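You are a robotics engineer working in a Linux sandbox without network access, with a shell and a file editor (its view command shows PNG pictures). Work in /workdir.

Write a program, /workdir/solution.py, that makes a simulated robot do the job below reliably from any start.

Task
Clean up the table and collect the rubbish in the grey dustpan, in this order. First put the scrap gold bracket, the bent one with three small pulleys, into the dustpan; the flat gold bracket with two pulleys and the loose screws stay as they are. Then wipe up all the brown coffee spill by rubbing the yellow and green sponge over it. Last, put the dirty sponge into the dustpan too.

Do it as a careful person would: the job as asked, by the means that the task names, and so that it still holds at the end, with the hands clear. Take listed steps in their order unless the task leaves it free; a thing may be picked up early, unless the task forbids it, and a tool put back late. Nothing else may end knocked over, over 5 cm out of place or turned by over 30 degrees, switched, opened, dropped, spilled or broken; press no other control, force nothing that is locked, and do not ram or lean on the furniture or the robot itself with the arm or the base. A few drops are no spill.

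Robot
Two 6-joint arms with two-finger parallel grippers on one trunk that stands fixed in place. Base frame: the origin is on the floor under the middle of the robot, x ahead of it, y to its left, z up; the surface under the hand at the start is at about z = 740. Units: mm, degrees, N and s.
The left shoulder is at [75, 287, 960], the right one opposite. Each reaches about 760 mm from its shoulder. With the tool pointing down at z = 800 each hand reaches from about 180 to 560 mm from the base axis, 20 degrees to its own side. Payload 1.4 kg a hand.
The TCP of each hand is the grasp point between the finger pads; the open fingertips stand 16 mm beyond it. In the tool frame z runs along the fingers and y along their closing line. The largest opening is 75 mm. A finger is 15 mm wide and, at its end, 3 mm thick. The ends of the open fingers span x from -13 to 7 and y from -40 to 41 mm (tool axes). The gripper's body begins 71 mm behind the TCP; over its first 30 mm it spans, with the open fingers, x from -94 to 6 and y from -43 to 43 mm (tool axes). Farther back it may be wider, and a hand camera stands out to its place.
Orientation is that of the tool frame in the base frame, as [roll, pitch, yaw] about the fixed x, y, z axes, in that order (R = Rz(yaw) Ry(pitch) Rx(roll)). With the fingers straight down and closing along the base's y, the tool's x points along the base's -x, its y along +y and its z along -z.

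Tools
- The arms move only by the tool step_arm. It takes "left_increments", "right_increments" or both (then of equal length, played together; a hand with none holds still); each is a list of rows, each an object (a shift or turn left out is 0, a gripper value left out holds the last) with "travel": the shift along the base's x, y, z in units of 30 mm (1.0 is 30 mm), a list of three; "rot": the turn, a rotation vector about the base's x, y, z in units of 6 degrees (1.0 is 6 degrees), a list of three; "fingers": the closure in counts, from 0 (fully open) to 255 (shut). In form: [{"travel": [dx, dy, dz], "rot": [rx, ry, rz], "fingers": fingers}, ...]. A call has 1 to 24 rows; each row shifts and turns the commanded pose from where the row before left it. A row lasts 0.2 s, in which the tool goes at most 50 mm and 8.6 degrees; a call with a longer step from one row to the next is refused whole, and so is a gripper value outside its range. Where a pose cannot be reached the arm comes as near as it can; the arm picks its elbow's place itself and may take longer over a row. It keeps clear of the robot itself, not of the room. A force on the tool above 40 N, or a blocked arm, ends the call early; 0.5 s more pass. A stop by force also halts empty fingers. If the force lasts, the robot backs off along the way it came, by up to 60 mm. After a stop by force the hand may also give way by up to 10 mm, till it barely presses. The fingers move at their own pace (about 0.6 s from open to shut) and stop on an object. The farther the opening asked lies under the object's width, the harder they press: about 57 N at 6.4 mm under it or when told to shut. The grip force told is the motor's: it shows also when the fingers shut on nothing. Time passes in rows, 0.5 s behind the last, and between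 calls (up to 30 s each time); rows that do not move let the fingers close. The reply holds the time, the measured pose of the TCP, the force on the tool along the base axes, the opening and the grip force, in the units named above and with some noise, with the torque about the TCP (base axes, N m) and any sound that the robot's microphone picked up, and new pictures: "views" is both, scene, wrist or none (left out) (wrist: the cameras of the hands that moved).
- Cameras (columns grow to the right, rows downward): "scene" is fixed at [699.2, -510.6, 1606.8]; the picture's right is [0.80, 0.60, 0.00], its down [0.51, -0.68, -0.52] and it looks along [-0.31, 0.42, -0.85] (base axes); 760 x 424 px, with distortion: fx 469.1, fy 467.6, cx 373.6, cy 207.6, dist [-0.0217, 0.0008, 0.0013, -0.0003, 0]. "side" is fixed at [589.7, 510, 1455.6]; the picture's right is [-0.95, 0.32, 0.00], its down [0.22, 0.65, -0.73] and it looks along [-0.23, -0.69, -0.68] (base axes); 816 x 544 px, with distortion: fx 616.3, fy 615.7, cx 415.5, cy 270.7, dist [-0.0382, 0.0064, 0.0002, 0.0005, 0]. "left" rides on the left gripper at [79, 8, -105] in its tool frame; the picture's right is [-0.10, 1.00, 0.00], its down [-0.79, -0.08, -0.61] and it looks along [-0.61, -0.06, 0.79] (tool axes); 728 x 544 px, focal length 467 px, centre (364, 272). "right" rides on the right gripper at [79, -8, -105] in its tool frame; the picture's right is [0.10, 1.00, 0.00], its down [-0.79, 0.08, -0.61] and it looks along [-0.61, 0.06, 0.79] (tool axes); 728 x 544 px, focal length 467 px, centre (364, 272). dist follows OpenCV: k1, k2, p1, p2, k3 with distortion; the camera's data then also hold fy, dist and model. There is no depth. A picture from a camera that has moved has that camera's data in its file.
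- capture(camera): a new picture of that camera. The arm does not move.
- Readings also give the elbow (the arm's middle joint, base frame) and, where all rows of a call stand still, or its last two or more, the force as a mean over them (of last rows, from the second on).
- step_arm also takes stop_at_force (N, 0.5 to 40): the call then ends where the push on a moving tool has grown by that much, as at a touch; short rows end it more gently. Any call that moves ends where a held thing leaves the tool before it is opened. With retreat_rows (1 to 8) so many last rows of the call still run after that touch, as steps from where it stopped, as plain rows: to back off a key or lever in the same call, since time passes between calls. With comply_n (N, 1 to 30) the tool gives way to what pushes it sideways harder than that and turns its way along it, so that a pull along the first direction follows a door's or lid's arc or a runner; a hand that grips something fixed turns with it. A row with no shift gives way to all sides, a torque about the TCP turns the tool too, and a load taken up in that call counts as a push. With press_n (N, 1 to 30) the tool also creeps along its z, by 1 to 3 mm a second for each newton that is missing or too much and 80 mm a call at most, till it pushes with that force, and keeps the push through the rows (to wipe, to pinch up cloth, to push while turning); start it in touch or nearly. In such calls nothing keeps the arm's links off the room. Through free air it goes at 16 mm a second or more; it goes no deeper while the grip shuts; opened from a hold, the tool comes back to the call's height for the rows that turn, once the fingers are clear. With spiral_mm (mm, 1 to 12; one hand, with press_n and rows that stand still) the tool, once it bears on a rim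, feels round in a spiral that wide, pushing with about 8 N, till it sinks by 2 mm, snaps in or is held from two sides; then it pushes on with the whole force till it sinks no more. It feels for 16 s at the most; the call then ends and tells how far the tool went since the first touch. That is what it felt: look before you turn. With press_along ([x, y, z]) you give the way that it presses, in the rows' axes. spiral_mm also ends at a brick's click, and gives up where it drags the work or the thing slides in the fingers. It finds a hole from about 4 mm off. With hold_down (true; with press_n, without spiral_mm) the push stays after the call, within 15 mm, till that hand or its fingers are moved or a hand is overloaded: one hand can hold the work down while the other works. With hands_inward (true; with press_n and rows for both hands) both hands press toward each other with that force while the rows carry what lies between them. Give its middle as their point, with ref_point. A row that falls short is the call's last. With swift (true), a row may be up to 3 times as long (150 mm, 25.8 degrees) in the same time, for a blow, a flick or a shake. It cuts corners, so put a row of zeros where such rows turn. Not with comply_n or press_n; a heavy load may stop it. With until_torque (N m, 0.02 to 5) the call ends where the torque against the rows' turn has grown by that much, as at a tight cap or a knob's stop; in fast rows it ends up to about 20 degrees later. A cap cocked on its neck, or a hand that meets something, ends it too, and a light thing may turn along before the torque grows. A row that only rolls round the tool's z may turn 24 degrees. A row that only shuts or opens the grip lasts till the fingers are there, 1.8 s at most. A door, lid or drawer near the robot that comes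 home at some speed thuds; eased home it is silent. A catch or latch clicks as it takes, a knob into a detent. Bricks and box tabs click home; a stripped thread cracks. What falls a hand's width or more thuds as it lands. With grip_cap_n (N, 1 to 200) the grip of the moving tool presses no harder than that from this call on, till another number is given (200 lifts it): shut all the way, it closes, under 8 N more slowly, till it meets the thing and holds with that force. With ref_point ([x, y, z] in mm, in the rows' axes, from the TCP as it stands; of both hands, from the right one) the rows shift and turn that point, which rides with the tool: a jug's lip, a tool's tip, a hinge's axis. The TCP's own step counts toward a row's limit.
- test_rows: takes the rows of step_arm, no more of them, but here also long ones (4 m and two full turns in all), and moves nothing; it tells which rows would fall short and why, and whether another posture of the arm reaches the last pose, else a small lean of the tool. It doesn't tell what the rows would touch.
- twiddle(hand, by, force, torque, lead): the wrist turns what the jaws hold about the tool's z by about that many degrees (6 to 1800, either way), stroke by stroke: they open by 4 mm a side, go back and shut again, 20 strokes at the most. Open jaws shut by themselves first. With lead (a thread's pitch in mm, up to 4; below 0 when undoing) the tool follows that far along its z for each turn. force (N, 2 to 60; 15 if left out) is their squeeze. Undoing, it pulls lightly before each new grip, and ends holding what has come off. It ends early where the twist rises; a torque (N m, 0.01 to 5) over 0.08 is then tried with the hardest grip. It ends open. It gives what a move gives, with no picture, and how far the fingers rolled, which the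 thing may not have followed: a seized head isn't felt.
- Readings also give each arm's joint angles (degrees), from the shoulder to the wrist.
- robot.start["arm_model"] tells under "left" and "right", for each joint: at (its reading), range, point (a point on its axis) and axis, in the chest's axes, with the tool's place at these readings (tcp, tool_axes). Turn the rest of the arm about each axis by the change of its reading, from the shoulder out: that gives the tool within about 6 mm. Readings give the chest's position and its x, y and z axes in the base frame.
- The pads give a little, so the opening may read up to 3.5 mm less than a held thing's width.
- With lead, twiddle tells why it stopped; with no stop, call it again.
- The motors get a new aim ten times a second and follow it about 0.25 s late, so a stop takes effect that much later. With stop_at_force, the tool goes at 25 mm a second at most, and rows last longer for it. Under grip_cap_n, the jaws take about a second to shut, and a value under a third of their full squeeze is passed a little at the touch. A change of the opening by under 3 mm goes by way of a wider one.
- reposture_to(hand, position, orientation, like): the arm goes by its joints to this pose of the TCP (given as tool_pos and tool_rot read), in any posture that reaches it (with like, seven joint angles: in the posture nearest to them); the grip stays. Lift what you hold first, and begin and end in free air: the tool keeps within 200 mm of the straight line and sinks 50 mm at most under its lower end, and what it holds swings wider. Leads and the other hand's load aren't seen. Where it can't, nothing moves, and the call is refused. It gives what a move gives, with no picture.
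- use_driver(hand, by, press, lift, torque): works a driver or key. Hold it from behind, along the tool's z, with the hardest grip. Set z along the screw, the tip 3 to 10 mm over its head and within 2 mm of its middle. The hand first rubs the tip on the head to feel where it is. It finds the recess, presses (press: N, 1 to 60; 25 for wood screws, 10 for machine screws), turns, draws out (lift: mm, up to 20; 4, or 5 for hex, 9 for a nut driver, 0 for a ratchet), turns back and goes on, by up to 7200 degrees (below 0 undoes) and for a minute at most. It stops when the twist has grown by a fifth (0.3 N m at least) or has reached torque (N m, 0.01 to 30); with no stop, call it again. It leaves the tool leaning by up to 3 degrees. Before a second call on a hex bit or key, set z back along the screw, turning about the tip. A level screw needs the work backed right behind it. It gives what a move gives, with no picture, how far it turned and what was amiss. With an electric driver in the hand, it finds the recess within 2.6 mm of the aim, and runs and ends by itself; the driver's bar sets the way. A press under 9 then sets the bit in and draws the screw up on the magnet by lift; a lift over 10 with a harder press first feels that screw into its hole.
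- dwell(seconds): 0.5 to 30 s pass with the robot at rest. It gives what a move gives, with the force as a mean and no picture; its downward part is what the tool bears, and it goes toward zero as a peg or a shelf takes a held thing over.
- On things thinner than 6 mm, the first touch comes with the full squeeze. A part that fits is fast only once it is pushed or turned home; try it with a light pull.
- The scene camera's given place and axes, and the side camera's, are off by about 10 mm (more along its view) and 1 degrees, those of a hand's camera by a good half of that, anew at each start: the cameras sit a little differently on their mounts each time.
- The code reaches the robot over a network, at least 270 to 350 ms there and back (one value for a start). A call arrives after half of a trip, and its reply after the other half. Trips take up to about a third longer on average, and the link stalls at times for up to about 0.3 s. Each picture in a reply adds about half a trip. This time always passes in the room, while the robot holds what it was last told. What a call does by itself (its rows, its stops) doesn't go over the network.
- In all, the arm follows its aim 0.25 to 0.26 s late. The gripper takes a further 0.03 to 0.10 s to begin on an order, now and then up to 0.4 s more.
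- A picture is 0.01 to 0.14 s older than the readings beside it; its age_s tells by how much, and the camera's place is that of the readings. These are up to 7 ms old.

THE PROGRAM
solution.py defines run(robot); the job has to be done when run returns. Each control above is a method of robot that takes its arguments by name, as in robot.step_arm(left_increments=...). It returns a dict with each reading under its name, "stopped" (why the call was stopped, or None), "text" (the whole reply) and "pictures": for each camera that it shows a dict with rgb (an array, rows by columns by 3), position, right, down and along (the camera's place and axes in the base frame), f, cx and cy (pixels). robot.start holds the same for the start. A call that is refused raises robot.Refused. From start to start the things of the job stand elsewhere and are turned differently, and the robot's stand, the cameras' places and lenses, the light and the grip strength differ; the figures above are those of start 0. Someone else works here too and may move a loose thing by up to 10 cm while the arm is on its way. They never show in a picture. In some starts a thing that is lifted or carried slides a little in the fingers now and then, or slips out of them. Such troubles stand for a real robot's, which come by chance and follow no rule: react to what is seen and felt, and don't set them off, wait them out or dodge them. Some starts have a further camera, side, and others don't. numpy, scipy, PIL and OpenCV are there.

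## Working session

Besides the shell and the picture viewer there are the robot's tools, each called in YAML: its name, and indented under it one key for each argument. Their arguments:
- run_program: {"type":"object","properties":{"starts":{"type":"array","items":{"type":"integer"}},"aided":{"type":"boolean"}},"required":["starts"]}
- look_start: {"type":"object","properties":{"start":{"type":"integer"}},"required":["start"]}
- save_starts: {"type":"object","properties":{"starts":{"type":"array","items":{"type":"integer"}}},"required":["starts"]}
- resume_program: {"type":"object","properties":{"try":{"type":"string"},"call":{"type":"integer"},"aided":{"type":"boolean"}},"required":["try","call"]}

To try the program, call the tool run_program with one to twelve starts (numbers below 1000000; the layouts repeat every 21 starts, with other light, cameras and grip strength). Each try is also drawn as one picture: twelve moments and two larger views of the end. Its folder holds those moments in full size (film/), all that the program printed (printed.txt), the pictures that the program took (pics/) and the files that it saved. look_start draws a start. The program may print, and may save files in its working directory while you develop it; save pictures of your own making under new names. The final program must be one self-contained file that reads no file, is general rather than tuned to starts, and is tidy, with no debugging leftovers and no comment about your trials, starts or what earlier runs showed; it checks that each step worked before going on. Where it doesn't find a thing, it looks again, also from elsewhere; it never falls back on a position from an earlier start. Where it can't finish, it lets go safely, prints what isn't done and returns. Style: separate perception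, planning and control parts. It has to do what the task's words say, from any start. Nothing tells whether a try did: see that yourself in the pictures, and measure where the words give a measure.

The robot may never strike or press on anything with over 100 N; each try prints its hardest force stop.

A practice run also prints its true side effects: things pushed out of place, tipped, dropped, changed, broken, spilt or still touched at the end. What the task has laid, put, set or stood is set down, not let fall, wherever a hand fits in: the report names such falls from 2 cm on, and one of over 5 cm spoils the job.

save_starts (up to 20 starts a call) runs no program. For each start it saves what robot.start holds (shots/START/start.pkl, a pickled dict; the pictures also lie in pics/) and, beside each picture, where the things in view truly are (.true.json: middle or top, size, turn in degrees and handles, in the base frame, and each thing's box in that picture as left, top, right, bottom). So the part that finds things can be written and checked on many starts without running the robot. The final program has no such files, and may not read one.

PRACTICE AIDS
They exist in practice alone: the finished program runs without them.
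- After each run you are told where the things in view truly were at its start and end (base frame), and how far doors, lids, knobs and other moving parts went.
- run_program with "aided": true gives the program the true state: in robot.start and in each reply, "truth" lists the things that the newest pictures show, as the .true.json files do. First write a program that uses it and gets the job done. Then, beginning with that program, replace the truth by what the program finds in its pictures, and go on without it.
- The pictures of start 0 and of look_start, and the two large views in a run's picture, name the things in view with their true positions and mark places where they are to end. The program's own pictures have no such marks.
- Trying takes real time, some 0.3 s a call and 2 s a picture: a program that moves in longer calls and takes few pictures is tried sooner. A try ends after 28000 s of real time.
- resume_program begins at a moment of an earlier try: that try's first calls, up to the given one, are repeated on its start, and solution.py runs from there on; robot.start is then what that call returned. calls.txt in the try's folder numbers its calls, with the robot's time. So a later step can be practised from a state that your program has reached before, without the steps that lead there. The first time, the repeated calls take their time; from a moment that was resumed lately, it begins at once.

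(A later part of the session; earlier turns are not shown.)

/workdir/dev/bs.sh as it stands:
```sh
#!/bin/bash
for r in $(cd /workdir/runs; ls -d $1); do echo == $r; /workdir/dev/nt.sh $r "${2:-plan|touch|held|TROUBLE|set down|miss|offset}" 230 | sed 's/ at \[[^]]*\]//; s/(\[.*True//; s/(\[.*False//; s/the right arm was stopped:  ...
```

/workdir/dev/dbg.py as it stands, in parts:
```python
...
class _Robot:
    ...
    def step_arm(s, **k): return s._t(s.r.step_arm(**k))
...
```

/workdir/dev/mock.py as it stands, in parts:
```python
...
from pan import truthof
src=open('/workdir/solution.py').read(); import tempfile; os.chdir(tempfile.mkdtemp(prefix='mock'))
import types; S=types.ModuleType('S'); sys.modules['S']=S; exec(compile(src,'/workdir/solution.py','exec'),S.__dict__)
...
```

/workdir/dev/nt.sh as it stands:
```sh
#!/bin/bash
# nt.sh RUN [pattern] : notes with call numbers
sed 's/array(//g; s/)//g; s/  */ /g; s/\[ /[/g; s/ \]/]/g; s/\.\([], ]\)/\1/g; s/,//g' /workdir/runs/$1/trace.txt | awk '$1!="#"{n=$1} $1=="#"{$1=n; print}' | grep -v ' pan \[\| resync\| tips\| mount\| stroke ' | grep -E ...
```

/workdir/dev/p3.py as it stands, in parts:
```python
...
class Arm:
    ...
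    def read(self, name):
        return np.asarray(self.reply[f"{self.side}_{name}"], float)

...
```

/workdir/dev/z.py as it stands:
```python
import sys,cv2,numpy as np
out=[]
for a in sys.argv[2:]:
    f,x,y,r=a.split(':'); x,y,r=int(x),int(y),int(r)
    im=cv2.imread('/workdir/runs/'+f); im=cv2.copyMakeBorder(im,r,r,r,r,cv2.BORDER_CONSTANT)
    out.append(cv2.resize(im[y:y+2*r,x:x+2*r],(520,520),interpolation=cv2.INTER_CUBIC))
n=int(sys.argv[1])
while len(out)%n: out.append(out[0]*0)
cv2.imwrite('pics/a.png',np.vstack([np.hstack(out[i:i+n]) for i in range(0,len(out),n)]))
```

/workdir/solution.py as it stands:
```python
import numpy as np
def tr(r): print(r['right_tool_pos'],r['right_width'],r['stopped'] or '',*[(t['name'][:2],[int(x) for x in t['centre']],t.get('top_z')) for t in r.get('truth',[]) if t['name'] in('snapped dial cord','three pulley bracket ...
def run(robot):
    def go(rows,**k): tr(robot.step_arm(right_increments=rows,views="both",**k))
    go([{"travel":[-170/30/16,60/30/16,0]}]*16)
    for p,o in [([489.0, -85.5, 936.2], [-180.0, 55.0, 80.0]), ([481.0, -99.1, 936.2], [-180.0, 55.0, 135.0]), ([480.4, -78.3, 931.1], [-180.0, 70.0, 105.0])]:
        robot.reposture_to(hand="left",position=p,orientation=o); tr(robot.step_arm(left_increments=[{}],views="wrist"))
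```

```bash
cd /workdir/dev; cat > w.py <<'E'
import numpy as np
def state(r):
    d={t['name']:t for t in r.get('truth',[])}
    return d.get('snapped dial cord'),d.get('three pulley bracket')
def tr(r,tag=''):
    c,b=state(r)
    print(tag,[int(x) for x in r['right_tool_pos']],r['right_width'],(r['stopped'] or '')[:50],*[([int(x) for x in t['centre']],t.get('top_z')) for t in (c,b) if t])
def run(robot):
    def go(rows,tag=None,**k):
        r=robot.step_arm(right_increments=rows,**(dict(views="both") if tag is not None else {}),**k)
        if tag is not None: tr(r,tag)
        return r
    def mv(v,n): return [{"travel":(np.array(v,float)/30/n).tolist()}]*n
    def rot(v,n): return [{"rot":(np.array(v,float)/6/n).tolist()}]*n
    away=np.array([-0.1,-1.0,0]); up=np.array([0,0,1.0]); side=np.cross(up,away)
    def attached(tag):
        c,b=state(go(mv(55*up,5)+[{}],tag+' up'))
        if c and c['top_z']<755: return False
        go(mv(-55*up,5)+[{}])
        return True
    #BODY
E
cat > body.txt <<'E'
    go([{}],'begin')
    go(mv(30*away,8),'slid')
    go(mv(-30*away,8),'back')
    if not attached('A'): return
    go(mv(40*away,1)+[{}],'jerk')
    go(mv(-40*away,8),'back')
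    if not attached('B'): return
    go(mv(70*away,1)+mv(-70*away,1)+[{}],'swift',swift=True)
    if not attached('C'): return
    go(rot(40*up,5)+rot(-80*up,10)+rot(40*up,5),'yaw')
    if not attached('D'): return
    go(mv(100*up,1)+[{}],'swift up',swift=True)
E
cat > mw.sh <<'E'
python - <<'P'
open('/workdir/solution.py','w').write(open('/workdir/dev/w.py').read().replace('    #BODY\n',open('/workdir/dev/body.txt').read()))
P
E
sh mw.sh
```

```text
(no output)
```

resume_program:
  try: "032_start25"
  call: 44
  aided: true

```text
start 25: the program ran to its end; ended at 113 s after 16 calls; force stops 0; side effects: pulley bracket corner is still touched; pulley bracket corner pulley3 is still touched; dust sponge was laid on the spill, not wiped over it; picture: runs/034_start25/film.png
truly, at the start (base frame, mm): three pulley bracket middle [671.0, -167.0, 753.0], turned 95.0 degrees; dustpan middle [425.0, -386.0, 772.0], turned 91.0 degrees; sponge middle [406.0, 97.0, 756.0]; 5 mm pan head screw middle [592.0, -11.0, 742.0], turned 93.0 degrees; 7 mm pan head screw middle [592.0, -23.0, 742.0], turned -39.0 degrees; 7 mm pan head screw middle [599.0, 3.0, 742.0], turned 179.0 degrees; 5 mm pan head screw middle [599.0, -10.0, 742.0], turned 68.0 degrees; 7 mm pan head screw middle [598.0, -22.0, 742.0], turned -36.0 degrees; 8 mm pan head screw middle [606.0, 3.0, 746.0], turned 52.0 degrees; 12.2 mm crowned washer middle [607.0, 2.0, 743.0], turned -19.0 degrees; sorting tray middle [628.0, -385.0, 750.0], turned -90.0 degrees; snapped dial cord middle [647.0, -96.0, 751.0]; 5 mm pan head screw middle [620.0, -55.0, 742.0], turned 107.0 degrees; 5 mm pan head screw middle [603.0, -19.0, 742.0], turned 174.0 degrees; 7 mm pan head screw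 middle [604.0, -14.0, 742.0], turned 114.0 degrees; 5 mm pan head screw middle [604.0, -26.0, 742.0], turned 119.0 degrees
truly, at the end (base frame, mm): three pulley bracket middle [660.0, -161.0, 798.0], turned 87.0 degrees; dustpan middle [425.0, -386.0, 772.0], turned 91.0 degrees; sponge middle [406.0, 97.0, 756.0]; dial cord pulley middle [668.0, -164.0, 802.0], turned to 55.9 degrees (shut 0.0, open 360.0); dial cord pulley middle [659.0, -167.0, 792.0], turned to 0.3 degrees (shut 0.0, open 360.0); dial cord pulley middle [658.0, -183.0, 789.0], turned to -0.6 degrees (shut 0.0, open 360.0); 6 mm pan head screw middle [649.0, -116.0, 742.0], turned 138.0 degrees; snapped dial cord middle [663.0, -99.0, 751.0]; 6 mm pan head screw middle [672.0, -98.0, 742.0], turned 72.0 degrees; 8 mm pan head screw middle [692.0, -104.0, 742.0], turned -72.0 degrees; 6 mm pan head screw middle [668.0, -93.0, 742.0], turned 88.0 degrees; 5 mm pan head screw middle [660.0, -89.0, 742.0], turned 15.0 degrees; 6 mm pan head screw middle [681.0, -90.0, 742.0], turned 58.0 degrees; 5 mm pan head screw middle [663.0, -85.0, 742.0], turned 73.0 degrees; 5 mm pan head screw middle [636.0, -87.0, 742.0], turned -81.0 degrees; snapped dial cord middle [715.0, -98.0, 749.0]
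truly, parts that move: dial cord pulley turns from 0 (shut) to 360 (open) degrees: -0 at the start, -0 to -0 on the way, -0 at the end; dial cord pulley turns from 0 (shut) to 360 (open) degrees: -0 at the start, -0 to -0 on the way, -0 at the end; dial cord pulley turns from 0 (shut) to 360 (open) degrees: 0 at the start, 0 to 0 on the way, 0 at the end; dial cord pulley turns from 0 (shut) to 360 (open) degrees: 26.6 at the start, 26.6 to 26.6 on the way, 26.6 at the end; dial cord pulley turns from 0 (shut) to 360 (open) degrees: -1.3 at the start, -1.3 to -1.3 on the way, -1.3 at the end; dial cord pulley turns from 0 (shut) to 360 (open) degrees: 30.1 at the start, 30.1 to 30.2 on the way, 30.2 at the end; dial cord pulley turns from 0 (shut) to 360 (open) degrees: -1.3 at the start, -1.3 to -1.3 on the way, -1.3 at the end; dial cord pulley turns from 0 (shut) to 360 (open) degrees: 0.4 at the start, 0.4 to 0.4 on the way, 0.4 at the end
begin [670, -175, 761] 27.5  ([708, -92, 749], 754.0) ([677, -166, 754], None)
slid [670, -191, 761] 27.5  ([706, -95, 750], 755.0) ([676, -177, 754], None)
back [671, -179, 761] 27.5  ([712, -98, 750], 755.0) ([678, -171, 755], None)
A up [661, -176, 790] 27.5  ([711, -100, 751], 757.0) ([667, -168, 782], None)
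jerk [667, -197, 761] 27.1  ([718, -96, 749], 756.0) ([672, -183, 754], None)
back [671, -178, 761] 27.1  ([718, -96, 749], 756.0) ([678, -171, 755], None)
B up [659, -176, 790] 27.1  ([663, -99, 757], 773.0) ([665, -169, 781], None)
swift [674, -179, 761] 27.4  ([675, -104, 749], 757.0) ([680, -172, 755], None)
C up [660, -176, 790] 27.4  ([672, -100, 755], 775.0) ([666, -168, 782], None)
yaw [671, -171, 763] 27.3  ([670, -98, 750], 762.0) ([674, -159, 755], None)
D up [658, -172, 788] 27.1  ([660, -97, 753], 770.0) ([661, -161, 779], None)
swift up [656, -170, 805] 27.1  ([715, -98, 749], 756.0) ([659, -161, 796], None)
```

```bash
cd /workdir/dev; python - <<'E'
s=open('w.py').read()
s=s.replace("""    d={t['name']:t for t in r.get('truth',[])}
    return d.get('snapped dial cord'),d.get('three pulley bracket')""","""    d={t['name']:t for t in sorted(r.get('truth',[]),key=lambda t:t.get('top_z') or 0)}
    return d.get('snapped dial cord'),d.get('three pulley bracket')""")
open('w.py','w').write(s)
E
cat > body.txt <<'E'
    go([{}],'begin')
    go(mv(100*up,1)+[{}],'swift up',swift=True)
    go([{}],'later')
    go(mv(40*up,4)+[{}],'more')
E
sh mw.sh
```

```text
(no output)
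```

resume_program:
  try: "032_start25"
  call: 44
  aided: true

```text
start 25: the program ran to its end; ended at 85 s after 4 calls; force stops 0; side effects: pulley bracket corner is still touched; pulley bracket corner pulley3 is still touched; dust sponge was laid on the spill, not wiped over it; picture: runs/035_start25/film.png
truly, at the start (base frame, mm): three pulley bracket middle [671.0, -167.0, 753.0], turned 95.0 degrees; dustpan middle [425.0, -386.0, 772.0], turned 91.0 degrees; sponge middle [406.0, 97.0, 756.0]; 5 mm pan head screw middle [592.0, -11.0, 742.0], turned 93.0 degrees; 7 mm pan head screw middle [592.0, -23.0, 742.0], turned -39.0 degrees; 7 mm pan head screw middle [599.0, 3.0, 742.0], turned 179.0 degrees; 5 mm pan head screw middle [599.0, -10.0, 742.0], turned 68.0 degrees; 7 mm pan head screw middle [598.0, -22.0, 742.0], turned -36.0 degrees; 8 mm pan head screw middle [606.0, 3.0, 746.0], turned 52.0 degrees; 12.2 mm crowned washer middle [607.0, 2.0, 743.0], turned -19.0 degrees; sorting tray middle [628.0, -385.0, 750.0], turned -90.0 degrees; snapped dial cord middle [647.0, -96.0, 751.0]; 5 mm pan head screw middle [620.0, -55.0, 742.0], turned 107.0 degrees; 5 mm pan head screw middle [603.0, -19.0, 742.0], turned 174.0 degrees; 7 mm pan head screw middle [604.0, -14.0, 742.0], turned 114.0 degrees; 5 mm pan head screw middle [604.0, -26.0, 742.0], turned 119.0 degrees
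truly, at the end (base frame, mm): three pulley bracket middle [668.0, -166.0, 865.0], turned 73.0 degrees; dustpan middle [425.0, -386.0, 772.0], turned 91.0 degrees; sponge middle [406.0, 97.0, 756.0]; dial cord pulley middle [674.0, -171.0, 869.0], turned to 30.3 degrees (shut 0.0, open 360.0); dial cord pulley middle [665.0, -172.0, 859.0], turned to 0.4 degrees (shut 0.0, open 360.0); dial cord pulley middle [660.0, -187.0, 857.0], turned to -1.3 degrees (shut 0.0, open 360.0); snapped dial cord middle [659.0, -136.0, 793.0]; snapped dial cord middle [704.0, -171.0, 782.0]; dial cord spring middle [680.0, -161.0, 747.0], turned -37.0 degrees; 6 mm pan head screw middle [686.0, -112.0, 742.0], turned 54.0 degrees; 6 mm pan head screw middle [664.0, -108.0, 742.0], turned 81.0 degrees; 8 mm pan head screw middle [693.0, -107.0, 742.0], turned -150.0 degrees; 6 mm pan head screw middle [672.0, -98.0, 742.0], turned 72.0 degrees; 6 mm pan head screw middle [668.0, -93.0, 742.0], turned 88.0 degrees; 5 mm pan head screw middle [660.0, -89.0, 742.0], turned 15.0 degrees; 5 mm pan head screw middle [663.0, -85.0, 742.0], turned 71.0 degrees
truly, parts that move: dial cord pulley turns from 0 (shut) to 360 (open) degrees: 30.1 at the start, 30.1 to 30.2 on the way, 30.2 at the end; dial cord pulley turns from 0 (shut) to 360 (open) degrees: 0.4 at the start, 0.4 to 0.4 on the way, 0.4 at the end; dial cord pulley turns from 0 (shut) to 360 (open) degrees: -1.3 at the start, -1.3 to -1.3 on the way, -1.3 at the end; dial cord pulley turns from 0 (shut) to 360 (open) degrees: 30.1 at the start, 30.1 to 30.2 on the way, 30.2 at the end; dial cord pulley turns from 0 (shut) to 360 (open) degrees: 0.4 at the start, 0.4 to 0.4 on the way, 0.4 at the end; dial cord pulley turns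 from 0 (shut) to 360 (open) degrees: -1.3 at the start, -1.3 to -1.3 on the way, -1.3 at the end; dial cord pulley turns from 0 (shut) to 360 (open) degrees: 30.3 at the start, 30.3 to 30.3 on the way, 30.3 at the end; dial cord pulley turns from 0 (shut) to 360 (open) degrees: 0.4 at the start, 0.4 to 0.4 on the way, 0.4 at the end
begin [670, -175, 761] 27.5  ([660, -99, 751], 759.0) ([677, -166, 754], None)
swift up [660, -176, 844] 27.5  ([662, -108, 781], 826.0) ([667, -167, 836], None)
later [660, -176, 844] 27.5  ([662, -108, 781], 826.0) ([667, -167, 836], None)
more [661, -175, 873] 27.5  ([660, -138, 793], 852.0) ([668, -166, 865], None)
```

resume_program:
  try: "032_start46"
  call: 45
  aided: true

```text
start 46: the program ran to its end; ended at 86 s after 4 calls; force stops 0; side effects: pulley bracket corner is still touched; dust sponge was laid on the spill, not wiped over it; picture: runs/036_start46/film.png
truly, at the start (base frame, mm): three pulley bracket middle [671.0, -167.0, 753.0], turned 95.0 degrees; dustpan middle [425.0, -386.0, 772.0], turned 91.0 degrees; sponge middle [406.0, 97.0, 756.0]; 5 mm pan head screw middle [592.0, -11.0, 742.0], turned 93.0 degrees; 7 mm pan head screw middle [592.0, -23.0, 742.0], turned -39.0 degrees; sorting tray middle [628.0, -385.0, 750.0], turned -90.0 degrees; 5 mm pan head screw middle [599.0, -10.0, 742.0], turned 68.0 degrees; 7 mm pan head screw middle [598.0, -22.0, 742.0], turned -36.0 degrees; 8 mm pan head screw middle [606.0, 3.0, 746.0], turned 52.0 degrees; snapped dial cord middle [647.0, -96.0, 751.0]; 12.2 mm crowned washer middle [607.0, 2.0, 743.0], turned -19.0 degrees; 5 mm pan head screw middle [620.0, -55.0, 742.0], turned 107.0 degrees; 5 mm pan head screw middle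 [603.0, -19.0, 742.0], turned 174.0 degrees; 7 mm pan head screw middle [604.0, -14.0, 742.0], turned 114.0 degrees; 5 mm pan head screw middle [604.0, -26.0, 742.0], turned 119.0 degrees; split washer middle [629.0, -66.0, 740.0], turned -28.0 degrees
truly, at the end (base frame, mm): three pulley bracket middle [679.0, -160.0, 881.0], turned 82.0 degrees; dustpan middle [425.0, -386.0, 772.0], turned 91.0 degrees; sponge middle [406.0, 97.0, 756.0]; dial cord pulley middle [674.0, -180.0, 872.0], turned to -2.4 degrees (shut 0.0, open 360.0); dial cord pulley middle [677.0, -165.0, 875.0], turned to -0.4 degrees (shut 0.0, open 360.0); dial cord pulley middle [687.0, -164.0, 883.0], turned to -518.9 degrees (shut 0.0, open 360.0); 6 mm pan head screw middle [695.0, -122.0, 742.0], turned -37.0 degrees; snapped dial cord middle [650.0, -96.0, 750.0]; snapped dial cord middle [702.0, -101.0, 748.0]; 8 mm pan head screw middle [692.0, -104.0, 742.0], turned -72.0 degrees; 6 mm pan head screw middle [672.0, -98.0, 742.0], turned 72.0 degrees; 5 mm pan head screw middle [644.0, -99.0, 742.0], turned 62.0 degrees; 6 mm pan head screw middle [668.0, -93.0, 742.0], turned 88.0 degrees; 5 mm pan head screw middle [660.0, -89.0, 742.0], turned 15.0 degrees; 6 mm pan head screw middle [682.0, -88.0, 742.0], turned 52.0 degrees; 5 mm pan head screw middle [665.0, -83.0, 742.0], turned 61.0 degrees
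truly, parts that move: dial cord pulley turns from 0 (shut) to 360 (open) degrees: -0 at the start, -0 to -0 on the way, -0 at the end; dial cord pulley turns from 0 (shut) to 360 (open) degrees: -0 at the start, -0 to -0 on the way, -0 at the end; dial cord pulley turns from 0 (shut) to 360 (open) degrees: -0 at the start, -0 to -0 on the way, -0 at the end; dial cord pulley turns from 0 (shut) to 360 (open) degrees: 0 at the start, 0 to 0 on the way, 0 at the end; dial cord pulley turns from 0 (shut) to 360 (open) degrees: -0.2 at the start, -0.2 to -0.2 on the way, -0.2 at the end; dial cord pulley turns from 0 (shut) to 360 (open) degrees: -0.7 at the start, -0.7 to -0.7 on the way, -0.7 at the end; dial cord pulley turns from 0 (shut) to 360 (open) degrees: -259.9 at the start, -260 to -259.9 on the way, -260 at the end; dial cord pulley turns from 0 (shut) to 360 (open) degrees: -2.4 at the start, -2.4 to -2.4 on the way, -2.4 at the end
begin [668, -176, 764] 5.3  ([651, -99, 750], 766.0) ([683, -159, 754], None)
swift up [664, -176, 860] 5.3  ([652, -94, 753], 768.0) ([679, -160, 850], None)
later [664, -176, 860] 5.3  ([650, -96, 750], 761.0) ([679, -160, 850], None)
more [665, -177, 892] 5.3  ([650, -96, 750], 760.0) ([679, -160, 881], None)
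```

```bash
cd /workdir/dev; cat > body.txt <<'E'
    go([{}],'begin')
    for i in range(5):
        c,b=state(go(mv(140*up,1)+mv(-60*up,1)+[{}],'swift up',swift=True))
        if c and c['top_z']<770: break
        go(mv(-70*up,4)+[{}],'down')
        go(mv(-10*up,1))
E
sh mw.sh
```

```text
(no output)
```

resume_program:
  try: "032_start25"
  call: 44
  aided: true

```text
start 25: the program ran to its end; ended at 88 s after 5 calls; force stops 0; side effects: dial cord long was pushed out of place; pulley bracket corner is still touched; pulley bracket corner pulley3 is still touched; dust sponge was laid on the spill, not wiped over it; pulley bracket corner does not stay where it was left; picture: runs/037_start25/film.png
truly, at the start (base frame, mm): three pulley bracket middle [671.0, -167.0, 753.0], turned 95.0 degrees; dustpan middle [425.0, -386.0, 772.0], turned 91.0 degrees; sponge middle [406.0, 97.0, 756.0]; 5 mm pan head screw middle [592.0, -11.0, 742.0], turned 93.0 degrees; 7 mm pan head screw middle [592.0, -23.0, 742.0], turned -39.0 degrees; 7 mm pan head screw middle [599.0, 3.0, 742.0], turned 179.0 degrees; 5 mm pan head screw middle [599.0, -10.0, 742.0], turned 68.0 degrees; 7 mm pan head screw middle [598.0, -22.0, 742.0], turned -36.0 degrees; 8 mm pan head screw middle [606.0, 3.0, 746.0], turned 52.0 degrees; 12.2 mm crowned washer middle [607.0, 2.0, 743.0], turned -19.0 degrees; sorting tray middle [628.0, -385.0, 750.0], turned -90.0 degrees; snapped dial cord middle [647.0, -96.0, 751.0]; 5 mm pan head screw middle [620.0, -55.0, 742.0], turned 107.0 degrees; 5 mm pan head screw middle [603.0, -19.0, 742.0], turned 174.0 degrees; 7 mm pan head screw middle [604.0, -14.0, 742.0], turned 114.0 degrees; 5 mm pan head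 screw middle [604.0, -26.0, 742.0], turned 119.0 degrees
truly, at the end (base frame, mm): three pulley bracket middle [672.0, -167.0, 840.0], turned 65.0 degrees; dustpan middle [425.0, -386.0, 772.0], turned 91.0 degrees; sponge middle [406.0, 97.0, 756.0]; dial cord pulley middle [678.0, -173.0, 844.0], turned to 56.6 degrees (shut 0.0, open 360.0); dial cord pulley middle [669.0, -172.0, 834.0], turned to 0.4 degrees (shut 0.0, open 360.0); dial cord pulley middle [663.0, -186.0, 831.0], turned to 11.9 degrees (shut 0.0, open 360.0); snapped dial cord middle [676.0, -166.0, 749.0]; dial cord spring middle [698.0, -165.0, 742.0], turned -64.0 degrees; snapped dial cord middle [708.0, -206.0, 748.0]; 6 mm pan head screw middle [664.0, -108.0, 742.0], turned 81.0 degrees; 8 mm pan head screw middle [692.0, -104.0, 742.0], turned -72.0 degrees; 6 mm pan head screw middle [672.0, -98.0, 742.0], turned 72.0 degrees; 6 mm pan head screw middle [668.0, -93.0, 742.0], turned 88.0 degrees; 6 mm pan head screw middle [681.0, -93.0, 742.0], turned 70.0 degrees; 5 mm pan head screw middle [660.0, -89.0, 742.0], turned 15.0 degrees; 5 mm pan head screw middle [663.0, -86.0, 742.0], turned 76.0 degrees
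truly, parts that move: dial cord pulley turns from 0 (shut) to 360 (open) degrees: 30.1 at the start, 30.1 to 30.2 on the way, 30.2 at the end; dial cord pulley turns from 0 (shut) to 360 (open) degrees: 0.4 at the start, 0.4 to 0.4 on the way, 0.4 at the end; dial cord pulley turns from 0 (shut) to 360 (open) degrees: -1.3 at the start, -1.3 to -1.3 on the way, -1.3 at the end; dial cord pulley turns from 0 (shut) to 360 (open) degrees: 56.4 at the start, 56.4 to 56.4 on the way, 56.4 at the end; dial cord pulley turns from 0 (shut) to 360 (open) degrees: 0.4 at the start, 0.4 to 0.4 on the way, 0.4 at the end; dial cord pulley turns from 0 (shut) to 360 (open) degrees: -0.3 at the start, -0.3 to -0.3 on the way, -0.3 at the end; dial cord pulley turns from 0 (shut) to 360 (open) degrees: 56.7 at the start, 56.7 to 56.7 on the way, 56.7 at the end; dial cord pulley turns from 0 (shut) to 360 (open) degrees: 0.4 at the start, 0.4 to 0.4 on the way, 0.4 at the end
begin [670, -175, 761] 27.5  ([660, -99, 751], 759.0) ([677, -166, 754], None)
swift up [665, -176, 842] 27.1  ([690, -160, 758], 779.0) ([672, -168, 834], None)
down [665, -175, 768] 27.1  ([707, -206, 749], 756.0) ([672, -167, 760], None)
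swift up [666, -175, 847] 27.1  ([676, -166, 749], 759.0) ([672, -167, 840], None)
```

resume_program:
  try: "029_start67"
  call: 42
  aided: true

```text
start 67: the program ran to its end; ended at 88 s after 5 calls; force stops 0; side effects: pulley bracket corner is still touched; pulley bracket corner pulley3 is still touched; dust sponge was laid on the spill, not wiped over it; pulley bracket corner does not stay where it was left; picture: runs/038_start67/film.png
truly, at the start (base frame, mm): three pulley bracket middle [671.0, -167.0, 753.0], turned 95.0 degrees; dustpan middle [425.0, -386.0, 772.0], turned 91.0 degrees; sponge middle [406.0, 97.0, 756.0]; dial cord pulley middle [620.0, 72.0, 749.0], turned to -0.0 degrees (shut 0.0, open 360.0); two pulley bracket middle [630.0, 60.0, 746.0], turned -90.0 degrees; dial pointer carriage middle [638.0, 29.0, 747.0], turned -86.0 degrees; snapped dial cord middle [647.0, -96.0, 751.0]; dial cord pulley middle [649.0, 51.0, 749.0], turned to -0.0 degrees (shut 0.0, open 360.0)
truly, at the end (base frame, mm): three pulley bracket middle [671.0, -166.0, 842.0], turned 67.0 degrees; dustpan middle [425.0, -386.0, 772.0], turned 91.0 degrees; sponge middle [406.0, 97.0, 756.0]; dial cord pulley middle [677.0, -171.0, 847.0], turned to 71.3 degrees (shut 0.0, open 360.0); dial cord pulley middle [669.0, -171.0, 836.0], turned to -0.2 degrees (shut 0.0, open 360.0); dial cord pulley middle [663.0, -186.0, 834.0], turned to -2.3 degrees (shut 0.0, open 360.0); snapped dial cord middle [709.0, -135.0, 748.0]; snapped dial cord middle [666.0, -106.0, 749.0]; 6 mm pan head screw middle [667.0, -114.0, 742.0], turned 53.0 degrees; 8 mm pan head screw middle [703.0, -119.0, 742.0], turned -15.0 degrees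; 6 mm pan head screw middle [684.0, -106.0, 742.0], turned 37.0 degrees; dial cord spring middle [691.0, -96.0, 742.0], turned -54.0 degrees; 5 mm pan head screw middle [646.0, -93.0, 742.0], turned 16.0 degrees; 6 mm pan head screw middle [669.0, -82.0, 742.0], turned -38.0 degrees; 6 mm pan head screw middle [701.0, -86.0, 742.0], turned -92.0 degrees; 5 mm pan head screw middle [659.0, -81.0, 742.0], turned -87.0 degrees
truly, parts that move: dial cord pulley turns from 0 (shut) to 360 (open) degrees: -0 at the start, -0 to -0 on the way, -0 at the end; dial cord pulley turns from 0 (shut) to 360 (open) degrees: -0 at the start, -0 to -0 on the way, -0 at the end; dial cord pulley turns from 0 (shut) to 360 (open) degrees: 71.5 at the start, 71.5 to 71.6 on the way, 71.6 at the end; dial cord pulley turns from 0 (shut) to 360 (open) degrees: -0.2 at the start, -0.2 to -0.2 on the way, -0.2 at the end; dial cord pulley turns from 0 (shut) to 360 (open) degrees: -2.3 at the start, -2.3 to -2.3 on the way, -2.3 at the end; dial cord pulley turns from 0 (shut) to 360 (open) degrees: 71.5 at the start, 71.5 to 71.5 on the way, 71.5 at the end; dial cord pulley turns from 0 (shut) to 360 (open) degrees: -0.2 at the start, -0.2 to -0.2 on the way, -0.2 at the end; dial cord pulley turns from 0 (shut) to 360 (open) degrees: -2.3 at the start, -2.3 to -2.3 on the way, -2.3 at the end
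begin [667, -173, 760] 26.6  ([659, -101, 752], 760.0) ([671, -169, 755], None)
swift up [666, -172, 843] 26.6  ([677, -112, 781], 829.0) ([670, -169, 839], None)
down [661, -173, 767] 26.6  ([670, -99, 753], 771.0) ([664, -169, 762], None)
swift up [668, -170, 847] 26.6  ([666, -106, 749], 758.0) ([671, -166, 842], None)
```

```bash
cd /workdir/dev; cat > body.txt <<'E'
    go([{}],'begin')
    for i in range(8):
        c,b=state(go(mv(70*up+25*away,1)+[{}],'swift up',swift=True))
        if c and c['top_z']<765: break
        go(mv(-70*up-25*away,4)+[{}])
E
sh mw.sh
```

```text
(no output)
```

resume_program:
  try: "032_start25"
  call: 44
  aided: true

```text
start 25: the program ran to its end; ended at 103 s after 14 calls; force stops 0; side effects: pulley bracket corner is still touched; pulley bracket corner pulley3 is still touched; dust sponge was laid on the spill, not wiped over it; picture: runs/039_start25/film.png
truly, at the start (base frame, mm): three pulley bracket middle [671.0, -167.0, 753.0], turned 95.0 degrees; dustpan middle [425.0, -386.0, 772.0], turned 91.0 degrees; sponge middle [406.0, 97.0, 756.0]; 5 mm pan head screw middle [592.0, -11.0, 742.0], turned 93.0 degrees; 7 mm pan head screw middle [592.0, -23.0, 742.0], turned -39.0 degrees; 7 mm pan head screw middle [599.0, 3.0, 742.0], turned 179.0 degrees; 5 mm pan head screw middle [599.0, -10.0, 742.0], turned 68.0 degrees; 7 mm pan head screw middle [598.0, -22.0, 742.0], turned -36.0 degrees; 8 mm pan head screw middle [606.0, 3.0, 746.0], turned 52.0 degrees; 12.2 mm crowned washer middle [607.0, 2.0, 743.0], turned -19.0 degrees; sorting tray middle [628.0, -385.0, 750.0], turned -90.0 degrees; snapped dial cord middle [647.0, -96.0, 751.0]; 5 mm pan head screw middle [620.0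, -55.0, 742.0], turned 107.0 degrees; 5 mm pan head screw middle [603.0, -19.0, 742.0], turned 174.0 degrees; 7 mm pan head screw middle [604.0, -14.0, 742.0], turned 114.0 degrees; 5 mm pan head screw middle [604.0, -26.0, 742.0], turned 119.0 degrees
truly, at the end (base frame, mm): three pulley bracket middle [661.0, -190.0, 808.0], turned 61.0 degrees; dustpan middle [425.0, -386.0, 772.0], turned 91.0 degrees; sponge middle [406.0, 97.0, 756.0]; dial cord pulley middle [666.0, -196.0, 813.0], turned to 94.7 degrees (shut 0.0, open 360.0); dial cord pulley middle [658.0, -195.0, 803.0], turned to 0.2 degrees (shut 0.0, open 360.0); dial cord pulley middle [650.0, -209.0, 801.0], turned to -1.9 degrees (shut 0.0, open 360.0); snapped dial cord middle [673.0, -120.0, 749.0]; 6 mm pan head screw middle [664.0, -108.0, 742.0], turned 80.0 degrees; snapped dial cord middle [726.0, -129.0, 749.0]; 6 mm pan head screw middle [668.0, -103.0, 742.0], turned -145.0 degrees; 8 mm pan head screw middle [692.0, -105.0, 742.0], turned -75.0 degrees; 6 mm pan head screw middle [685.0, -99.0, 742.0], turned 63.0 degrees; dial cord spring middle [695.0, -99.0, 742.0], turned -32.0 degrees; 5 mm pan head screw middle [659.0, -85.0, 742.0], turned 10.0 degrees; 5 mm pan head screw middle [636.0, -87.0, 742.0], turned -81.0 degrees; 6 mm pan head screw middle [665.0, -85.0, 742.0], turned -59.0 degrees
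truly, parts that move: dial cord pulley turns from 0 (shut) to 360 (open) degrees: 30.1 at the start, 30.1 to 30.2 on the way, 30.2 at the end; dial cord pulley turns from 0 (shut) to 360 (open) degrees: 0.4 at the start, 0.4 to 0.4 on the way, 0.4 at the end; dial cord pulley turns from 0 (shut) to 360 (open) degrees: -1.3 at the start, -1.3 to -1.3 on the way, -1.3 at the end; dial cord pulley turns from 0 (shut) to 360 (open) degrees: 30.3 at the start, 30.3 to 30.3 on the way, 30.3 at the end; dial cord pulley turns from 0 (shut) to 360 (open) degrees: 0.4 at the start, 0.4 to 0.4 on the way, 0.4 at the end; dial cord pulley turns from 0 (shut) to 360 (open) degrees: -1.3 at the start, -1.3 to -1.3 on the way, -1.3 at the end; dial cord pulley turns from 0 (shut) to 360 (open) degrees: 41.5 at the start, 41.5 to 41.5 on the way, 41.5 at the end; dial cord pulley turns from 0 (shut) to 360 (open) degrees: 0.3 at the start, 0.3 to 0.3 on the way, 0.3 at the end
begin [670, -175, 761] 27.5  ([660, -99, 751], 759.0) ([677, -166, 754], None)
swift up [657, -197, 812] 27.5  ([657, -115, 767], 795.0) ([663, -185, 805], None)
swift up [658, -197, 810] 27.0  ([665, -117, 765], 793.0) ([663, -186, 802], None)
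swift up [658, -195, 811] 26.6  ([667, -119, 767], 794.0) ([662, -186, 803], None)
swift up [657, -198, 806] 26.6  ([667, -121, 764], 788.0) ([661, -189, 798], None)
swift up [656, -199, 802] 26.2  ([665, -121, 762], 785.0) ([660, -189, 796], None)
swift up [658, -195, 811] 26.2  ([673, -118, 764], 792.0) ([662, -186, 804], None)
swift up [658, -200, 814] 26.2  ([673, -120, 749], 763.0) ([661, -190, 808], None)
```

resume_program:
  try: "029_start67"
  call: 42
  aided: true

```text
start 67: the program ran to its end; ended at 109 s after 17 calls; force stops 0; side effects: pulley bracket corner is still touched; pulley bracket corner pulley3 is still touched; dust sponge was laid on the spill, not wiped over it; picture: runs/040_start67/film.png
truly, at the start (base frame, mm): three pulley bracket middle [671.0, -167.0, 753.0], turned 95.0 degrees; dustpan middle [425.0, -386.0, 772.0], turned 91.0 degrees; sponge middle [406.0, 97.0, 756.0]; dial cord pulley middle [620.0, 72.0, 749.0], turned to -0.0 degrees (shut 0.0, open 360.0); two pulley bracket middle [630.0, 60.0, 746.0], turned -90.0 degrees; dial pointer carriage middle [638.0, 29.0, 747.0], turned -86.0 degrees; snapped dial cord middle [647.0, -96.0, 751.0]; dial cord pulley middle [649.0, 51.0, 749.0], turned to -0.0 degrees (shut 0.0, open 360.0)
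truly, at the end (base frame, mm): three pulley bracket middle [664.0, -173.0, 757.0], turned 61.0 degrees; dustpan middle [425.0, -386.0, 772.0], turned 91.0 degrees; sponge middle [406.0, 97.0, 756.0]; dial cord pulley middle [669.0, -179.0, 762.0], turned to 113.8 degrees (shut 0.0, open 360.0); dial cord pulley middle [661.0, -178.0, 751.0], turned to -0.4 degrees (shut 0.0, open 360.0); dial cord pulley middle [654.0, -192.0, 749.0], turned to -2.1 degrees (shut 0.0, open 360.0); snapped dial cord middle [667.0, -103.0, 752.0]; 6 mm pan head screw middle [677.0, -104.0, 742.0], turned -117.0 degrees; snapped dial cord middle [715.0, -113.0, 748.0]; 6 mm pan head screw middle [674.0, -93.0, 742.0], turned 29.0 degrees; dial cord spring middle [681.0, -86.0, 742.0], turned -30.0 degrees; 6 mm pan head screw middle [670.0, -83.0, 742.0], turned 24.0 degrees; 5 mm pan head screw middle [636.0, -87.0, 742.0], turned -81.0 degrees; 5 mm pan head screw middle [652.0, -80.0, 742.0], turned 105.0 degrees; 6 mm pan head screw middle [639.0, -82.0, 742.0], turned -65.0 degrees; 5 mm pan head screw middle [644.0, -79.0, 742.0], turned 14.0 degrees
truly, parts that move: dial cord pulley turns from 0 (shut) to 360 (open) degrees: -0 at the start, -0 to -0 on the way, -0 at the end; dial cord pulley turns from 0 (shut) to 360 (open) degrees: -0 at the start, -0 to -0 on the way, -0 at the end; dial cord pulley turns from 0 (shut) to 360 (open) degrees: 71.5 at the start, 71.5 to 71.6 on the way, 71.6 at the end; dial cord pulley turns from 0 (shut) to 360 (open) degrees: -0.2 at the start, -0.2 to -0.2 on the way, -0.2 at the end; dial cord pulley turns from 0 (shut) to 360 (open) degrees: -2.3 at the start, -2.3 to -2.3 on the way, -2.3 at the end; dial cord pulley turns from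 0 (shut) to 360 (open) degrees: 71.6 at the start, 71.6 to 71.6 on the way, 71.6 at the end; dial cord pulley turns from 0 (shut) to 360 (open) degrees: -0.2 at the start, -0.2 to -0.2 on the way, -0.2 at the end; dial cord pulley turns from 0 (shut) to 360 (open) degrees: -2.3 at the start, -2.3 to -2.3 on the way, -2.3 at the end
begin [667, -173, 760] 26.6  ([659, -101, 752], 760.0) ([671, -169, 755], None)
swift up [657, -195, 807] 26.6  ([660, -116, 767], 792.0) ([660, -188, 802], None)
swift up [653, -193, 813] 26.6  ([658, -113, 770], 796.0) ([655, -186, 808], None)
swift up [656, -197, 813] 26.7  ([662, -121, 772], 800.0) ([657, -192, 807], None)
swift up [657, -196, 810] 26.5  ([663, -121, 771], 797.0) ([658, -191, 805], None)
swift up [657, -196, 814] 26.4  ([665, -120, 774], 803.0) ([658, -190, 810], None)
swift up [656, -197, 818] 26.4  ([666, -122, 774], 807.0) ([657, -191, 814], None)
swift up [656, -200, 814] 26.1  ([666, -123, 773], 805.0) ([657, -194, 811], None)
swift up [654, -194, 807] 26.1  ([662, -117, 769], 798.0) ([655, -188, 803], None)
```

```bash
cd /workdir/dev; cat > body.txt <<'E'
    r=go([{}],'begin')
    z=r['right_tool_pos'][2]+5
    r=go(mv(12*up,1))
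    for i in range(8):
        m=z-r['right_tool_pos'][2]
        if m<1.5: break
        r=go(mv(max(m,4)*up,1))
    go([{"fingers":int(255*(1-w/75))} for w in range(56,0,-5)],'pinch',grip_cap_n=6)
    go([{"fingers":255},{},{},{}],'grip',grip_cap_n=25)
    for i in range(3):
        c,b=state(go(mv(70*up,1)+[{}],'swift up',swift=True))
        if c and c['top_z']<765: break
        go(mv(-70*up,4)+[{}])
E
sh mw.sh
```

```text
(no output)
```

resume_program:
  try: "032_start25"
  call: 42
  aided: true

```text
start 25: the program ran to its end; ended at 96 s after 13 calls; force stops 0; side effects: pulley bracket corner is still touched; dust sponge was laid on the spill, not wiped over it; picture: runs/041_start25/film.png
truly, at the start (base frame, mm): three pulley bracket middle [671.0, -167.0, 753.0], turned 95.0 degrees; dustpan middle [425.0, -386.0, 772.0], turned 91.0 degrees; sponge middle [406.0, 97.0, 756.0]; 5 mm pan head screw middle [592.0, -11.0, 742.0], turned 93.0 degrees; 7 mm pan head screw middle [592.0, -23.0, 742.0], turned -39.0 degrees; 7 mm pan head screw middle [599.0, 3.0, 742.0], turned 179.0 degrees; 5 mm pan head screw middle [599.0, -10.0, 742.0], turned 68.0 degrees; 7 mm pan head screw middle [598.0, -22.0, 742.0], turned -36.0 degrees; 8 mm pan head screw middle [606.0, 3.0, 746.0], turned 52.0 degrees; 12.2 mm crowned washer middle [607.0, 2.0, 743.0], turned -19.0 degrees; sorting tray middle [628.0, -385.0, 750.0], turned -90.0 degrees; snapped dial cord middle [647.0, -96.0, 751.0]; 5 mm pan head screw middle [620.0, -55.0, 742.0], turned 107.0 degrees; 5 mm pan head screw middle [603.0, -19.0, 742.0], turned 174.0 degrees; 7 mm pan head screw middle [604.0, -14.0, 742.0], turned 114.0 degrees; 5 mm pan head screw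 middle [604.0, -26.0, 742.0], turned 119.0 degrees
truly, at the end (base frame, mm): three pulley bracket middle [682.0, -164.0, 773.0], turned 71.0 degrees; dustpan middle [425.0, -386.0, 772.0], turned 91.0 degrees; sponge middle [406.0, 97.0, 756.0]; dial cord pulley middle [679.0, -169.0, 767.0], turned to -1.2 degrees (shut 0.0, open 360.0); dial cord pulley middle [689.0, -170.0, 776.0], turned to -625.8 degrees (shut 0.0, open 360.0); dial cord pulley middle [673.0, -183.0, 763.0], turned to -3.1 degrees (shut 0.0, open 360.0); 6 mm pan head screw middle [655.0, -110.0, 742.0], turned -138.0 degrees; snapped dial cord middle [671.0, -96.0, 757.0]; 6 mm pan head screw middle [672.0, -98.0, 742.0], turned 72.0 degrees; 8 mm pan head screw middle [692.0, -100.0, 742.0], turned 1.0 degrees; snapped dial cord middle [722.0, -114.0, 751.0]; 6 mm pan head screw middle [677.0, -94.0, 742.0], turned -160.0 degrees; dial cord spring middle [685.0, -93.0, 742.0], turned -26.0 degrees; 6 mm pan head screw middle [666.0, -86.0, 742.0], turned -55.0 degrees; 6 mm pan head screw middle [701.0, -89.0, 742.0], turned -97.0 degrees; 5 mm pan head screw middle [636.0, -87.0, 742.0], turned -81.0 degrees
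truly, parts that move: dial cord pulley turns from 0 (shut) to 360 (open) degrees: -0 at the start, -0 to -0 on the way, -0 at the end; dial cord pulley turns from 0 (shut) to 360 (open) degrees: -0 at the start, -0 to -0 on the way, -0 at the end; dial cord pulley turns from 0 (shut) to 360 (open) degrees: 0 at the start, 0 to 0 on the way, 0 at the end; dial cord pulley turns from 0 (shut) to 360 (open) degrees: -0 at the start, -0 to -0 on the way, -0 at the end; dial cord pulley turns from 0 (shut) to 360 (open) degrees: -1.2 at the start, -1.2 to -1.2 on the way, -1.2 at the end; dial cord pulley turns from 0 (shut) to 360 (open) degrees: -625.8 at the start, -625.8 to -625.8 on the way, -625.8 at the end; dial cord pulley turns from 0 (shut) to 360 (open) degrees: -3.1 at the start, -3.1 to -3.1 on the way, -3.1 at the end; dial cord pulley turns from 0 (shut) to 360 (open) degrees: -1.2 at the start, -1.2 to -1.2 on the way, -1.2 at the end
begin [667, -177, 761] 56.0  ([647, -96, 751], 768.0) ([671, -167, 753], None)
pinch [662, -175, 769] 6.2  ([667, -96, 751], 767.0) ([679, -165, 755], None)
grip [662, -175, 769] 5.7  ([667, -96, 751], 767.0) ([679, -165, 755], None)
swift up [662, -175, 843] 5.7  ([671, -106, 778], 820.0) ([679, -165, 829], None)
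swift up [661, -175, 835] 5.7  ([672, -104, 771], 810.0) ([678, -165, 821], None)
swift up [662, -175, 835] 5.7  ([671, -105, 770], 809.0) ([678, -165, 820], None)
```

resume_program:
  try: "029_start67"
  call: 40
  aided: true

```text
start 67: the program ran to its end; ended at 98 s after 13 calls; force stops 0; side effects: pulley bracket corner is still touched; dust sponge was laid on the spill, not wiped over it; picture: runs/042_start67/film.png
truly, at the start (base frame, mm): three pulley bracket middle [671.0, -167.0, 753.0], turned 95.0 degrees; dustpan middle [425.0, -386.0, 772.0], turned 91.0 degrees; sponge middle [406.0, 97.0, 756.0]; dial cord pulley middle [620.0, 72.0, 749.0], turned to -0.0 degrees (shut 0.0, open 360.0); two pulley bracket middle [630.0, 60.0, 746.0], turned -90.0 degrees; dial pointer carriage middle [638.0, 29.0, 747.0], turned -86.0 degrees; snapped dial cord middle [647.0, -96.0, 751.0]; dial cord pulley middle [649.0, 51.0, 749.0], turned to -0.0 degrees (shut 0.0, open 360.0)
truly, at the end (base frame, mm): three pulley bracket middle [675.0, -164.0, 766.0], turned 66.0 degrees; dustpan middle [425.0, -386.0, 772.0], turned 91.0 degrees; sponge middle [406.0, 97.0, 756.0]; dial cord pulley middle [668.0, -168.0, 762.0], turned to 0.1 degrees (shut 0.0, open 360.0); dial cord pulley middle [681.0, -171.0, 764.0], turned to -563.5 degrees (shut 0.0, open 360.0); dial cord pulley middle [660.0, -181.0, 759.0], turned to -20.6 degrees (shut 0.0, open 360.0); 6 mm pan head screw middle [659.0, -112.0, 742.0], turned -112.0 degrees; snapped dial cord middle [658.0, -95.0, 752.0]; 8 mm pan head screw middle [692.0, -104.0, 742.0], turned -72.0 degrees; 6 mm pan head screw middle [672.0, -98.0, 742.0], turned 72.0 degrees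; 6 mm pan head screw middle [668.0, -93.0, 742.0], turned 88.0 degrees; 5 mm pan head screw middle [660.0, -89.0, 742.0], turned 15.0 degrees; 6 mm pan head screw middle [681.0, -90.0, 742.0], turned 58.0 degrees; 5 mm pan head screw middle [664.0, -84.0, 742.0], turned 73.0 degrees; 5 mm pan head screw middle [658.0, -81.0, 742.0], turned -23.0 degrees; 6 mm pan head screw middle [701.0, -86.0, 742.0], turned -92.0 degrees
truly, parts that move: dial cord pulley turns from 0 (shut) to 360 (open) degrees: -0 at the start, -0 to -0 on the way, -0 at the end; dial cord pulley turns from 0 (shut) to 360 (open) degrees: -0 at the start, -0 to -0 on the way, -0 at the end; dial cord pulley turns from 0 (shut) to 360 (open) degrees: -0 at the start, -0 to -0 on the way, -0 at the end; dial cord pulley turns from 0 (shut) to 360 (open) degrees: 0 at the start, 0 to 0 on the way, 0 at the end; receiver volume knob turns from 0 (shut) to 270 (open) degrees: 0 at the start, 0 to 0 on the way, 0 at the end; receiver band knob turns from 0 (shut) to 120 (open) degrees: 0 at the start, 0 to 0 on the way, 0 at the end; receiver tuning knob turns from 0 (shut) to 270 (open) degrees: 0 at the start, 0 to 0 on the way, 0 at the end; parts scale tare button slides from 0 (shut) to 2 (open) mm: -0 at the start, -0 to -0 on the way, -0 at the end
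begin [667, -176, 761] 55.8  ([647, -96, 751], 768.0) ([671, -167, 753], None)
pinch [664, -175, 775] 4.9  ([662, -94, 753], 774.0) ([676, -166, 755], None)
grip [663, -175, 774] 4.3  ([662, -94, 753], 773.0) ([675, -166, 755], None)
swift up [661, -177, 844] 4.3  ([661, -103, 774], 815.0) ([673, -165, 823], None)
swift up [658, -175, 833] 4.5  ([658, -106, 764], 806.0) ([669, -166, 813], None)
swift up [655, -175, 835] 4.4  ([657, -105, 764], 806.0) ([666, -166, 813], None)
```

```bash
cd /workdir/dev; ls ../runs/021_start25/pics ../runs/021_start4/pics ../runs/041_start25/pics| grep -E 'right.png|:' | tr '\n' ' '; python z.py 3 032_start25/pics/052_right.png:380:230:130 032_start25/pics/058_right.png:380:230:130 032_start67/pics/065_right.png:350:130:110 032_start67/pics/083_right.png:380:230:130 032_start25/pics/081_right.png:364:150:120 032_start25/pics/062_right.png:380:230:130; ./bs.sh '021_start25' ; ./bs.sh '021_start4'; ./bs.sh '020_start46'
```

```text
../runs/021_start25/pics: 000_right.png 018_right.png 021_right.png 023_right.png 026_right.png 034_right.png 039_right.png 050_right.png 054_right.png 065_right.png 068_right.png 079_right.png 085_right.png 089_right.png 109_right.png ../runs/021_start4/pics: 000_right.png 018_right.png 021_right.png 023_right.png 026_right.png 034_right.png 039_right.png 050_right.png 056_right.png 059_right.png 080_right.png ../runs/041_start25/pics: 054_right.png 055_right.png 060_right.png 061_right.png 062_right.png 064_right.png 066_right.png == 021_start25
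27 plan right open 56.0 cost 40.99 posture [7.5 37.7 27.7 42.3] zxy [56.2 -8 -45] slack 21.16|31 offset [-2.4 1.8 -4.5] 2.29|39 touch 4.25 -4.47|40 offset [-6.8 -10.1 -0.1] 0.37|40 miss [-4.8 7.7 0]|43 offset [5.3 4.2 -2.4] -1.64|51 touch 2.39 -2.71|52 offset [-3 -0.5 -0.6] 0.75|52 miss [9.5 -3 0]|55 offset [1.3 3.3 -1.4] -0.11|63 touch 1.94 -2.26|64 offset [-0.4 -3.2 -0.9] 0.3|64 miss [-0.5 -4.2 0]|68 held 0.28 w 10.9 in hand [14.4 -4.6 -2.9] thought [3.9 0 6.6]|68 plan right open 56.0 cost 4.66 posture [8.8 -4.1 -46.6 -83.9] zxy [-76.9 -8.5 -46.1] slack 85.21|71 held 0.26 w 10.9 in hand [12.4 -5.4 -8.9] thought [3.9 0 6.6]|81 set down -2.1|
== 021_start4
27 plan right open 56.0 cost 40.2 posture [6.9 37.7 27.7 42.3] zxy [55.5 -8 -45] slack 26.5|32 offset [0.4 9.1 -4] 2.63|40 touch 3.75 -3.97|41 offset [-3.7 -8.1 -0.4] -0.9|41 miss [-4.7 1 0]|45 held 0.26 w 8.4 in hand [12.7 -5.1 -0.3] thought [6.6 -0 4.3]|45 plan right open 56.0 cost 4.7 posture [4.1 35.8 -32 -24] zxy [-34.3 -8.9 -45.9] slack 128.88|47 held 0.26 w 8.4 in hand [12.9 -6.1 -8.5] thought [6.6 -0 4.3]|57 set down -0.9|
== 020_start46
sed: can't read /workdir/runs/020_start46/trace.txt: No such file or directory
```

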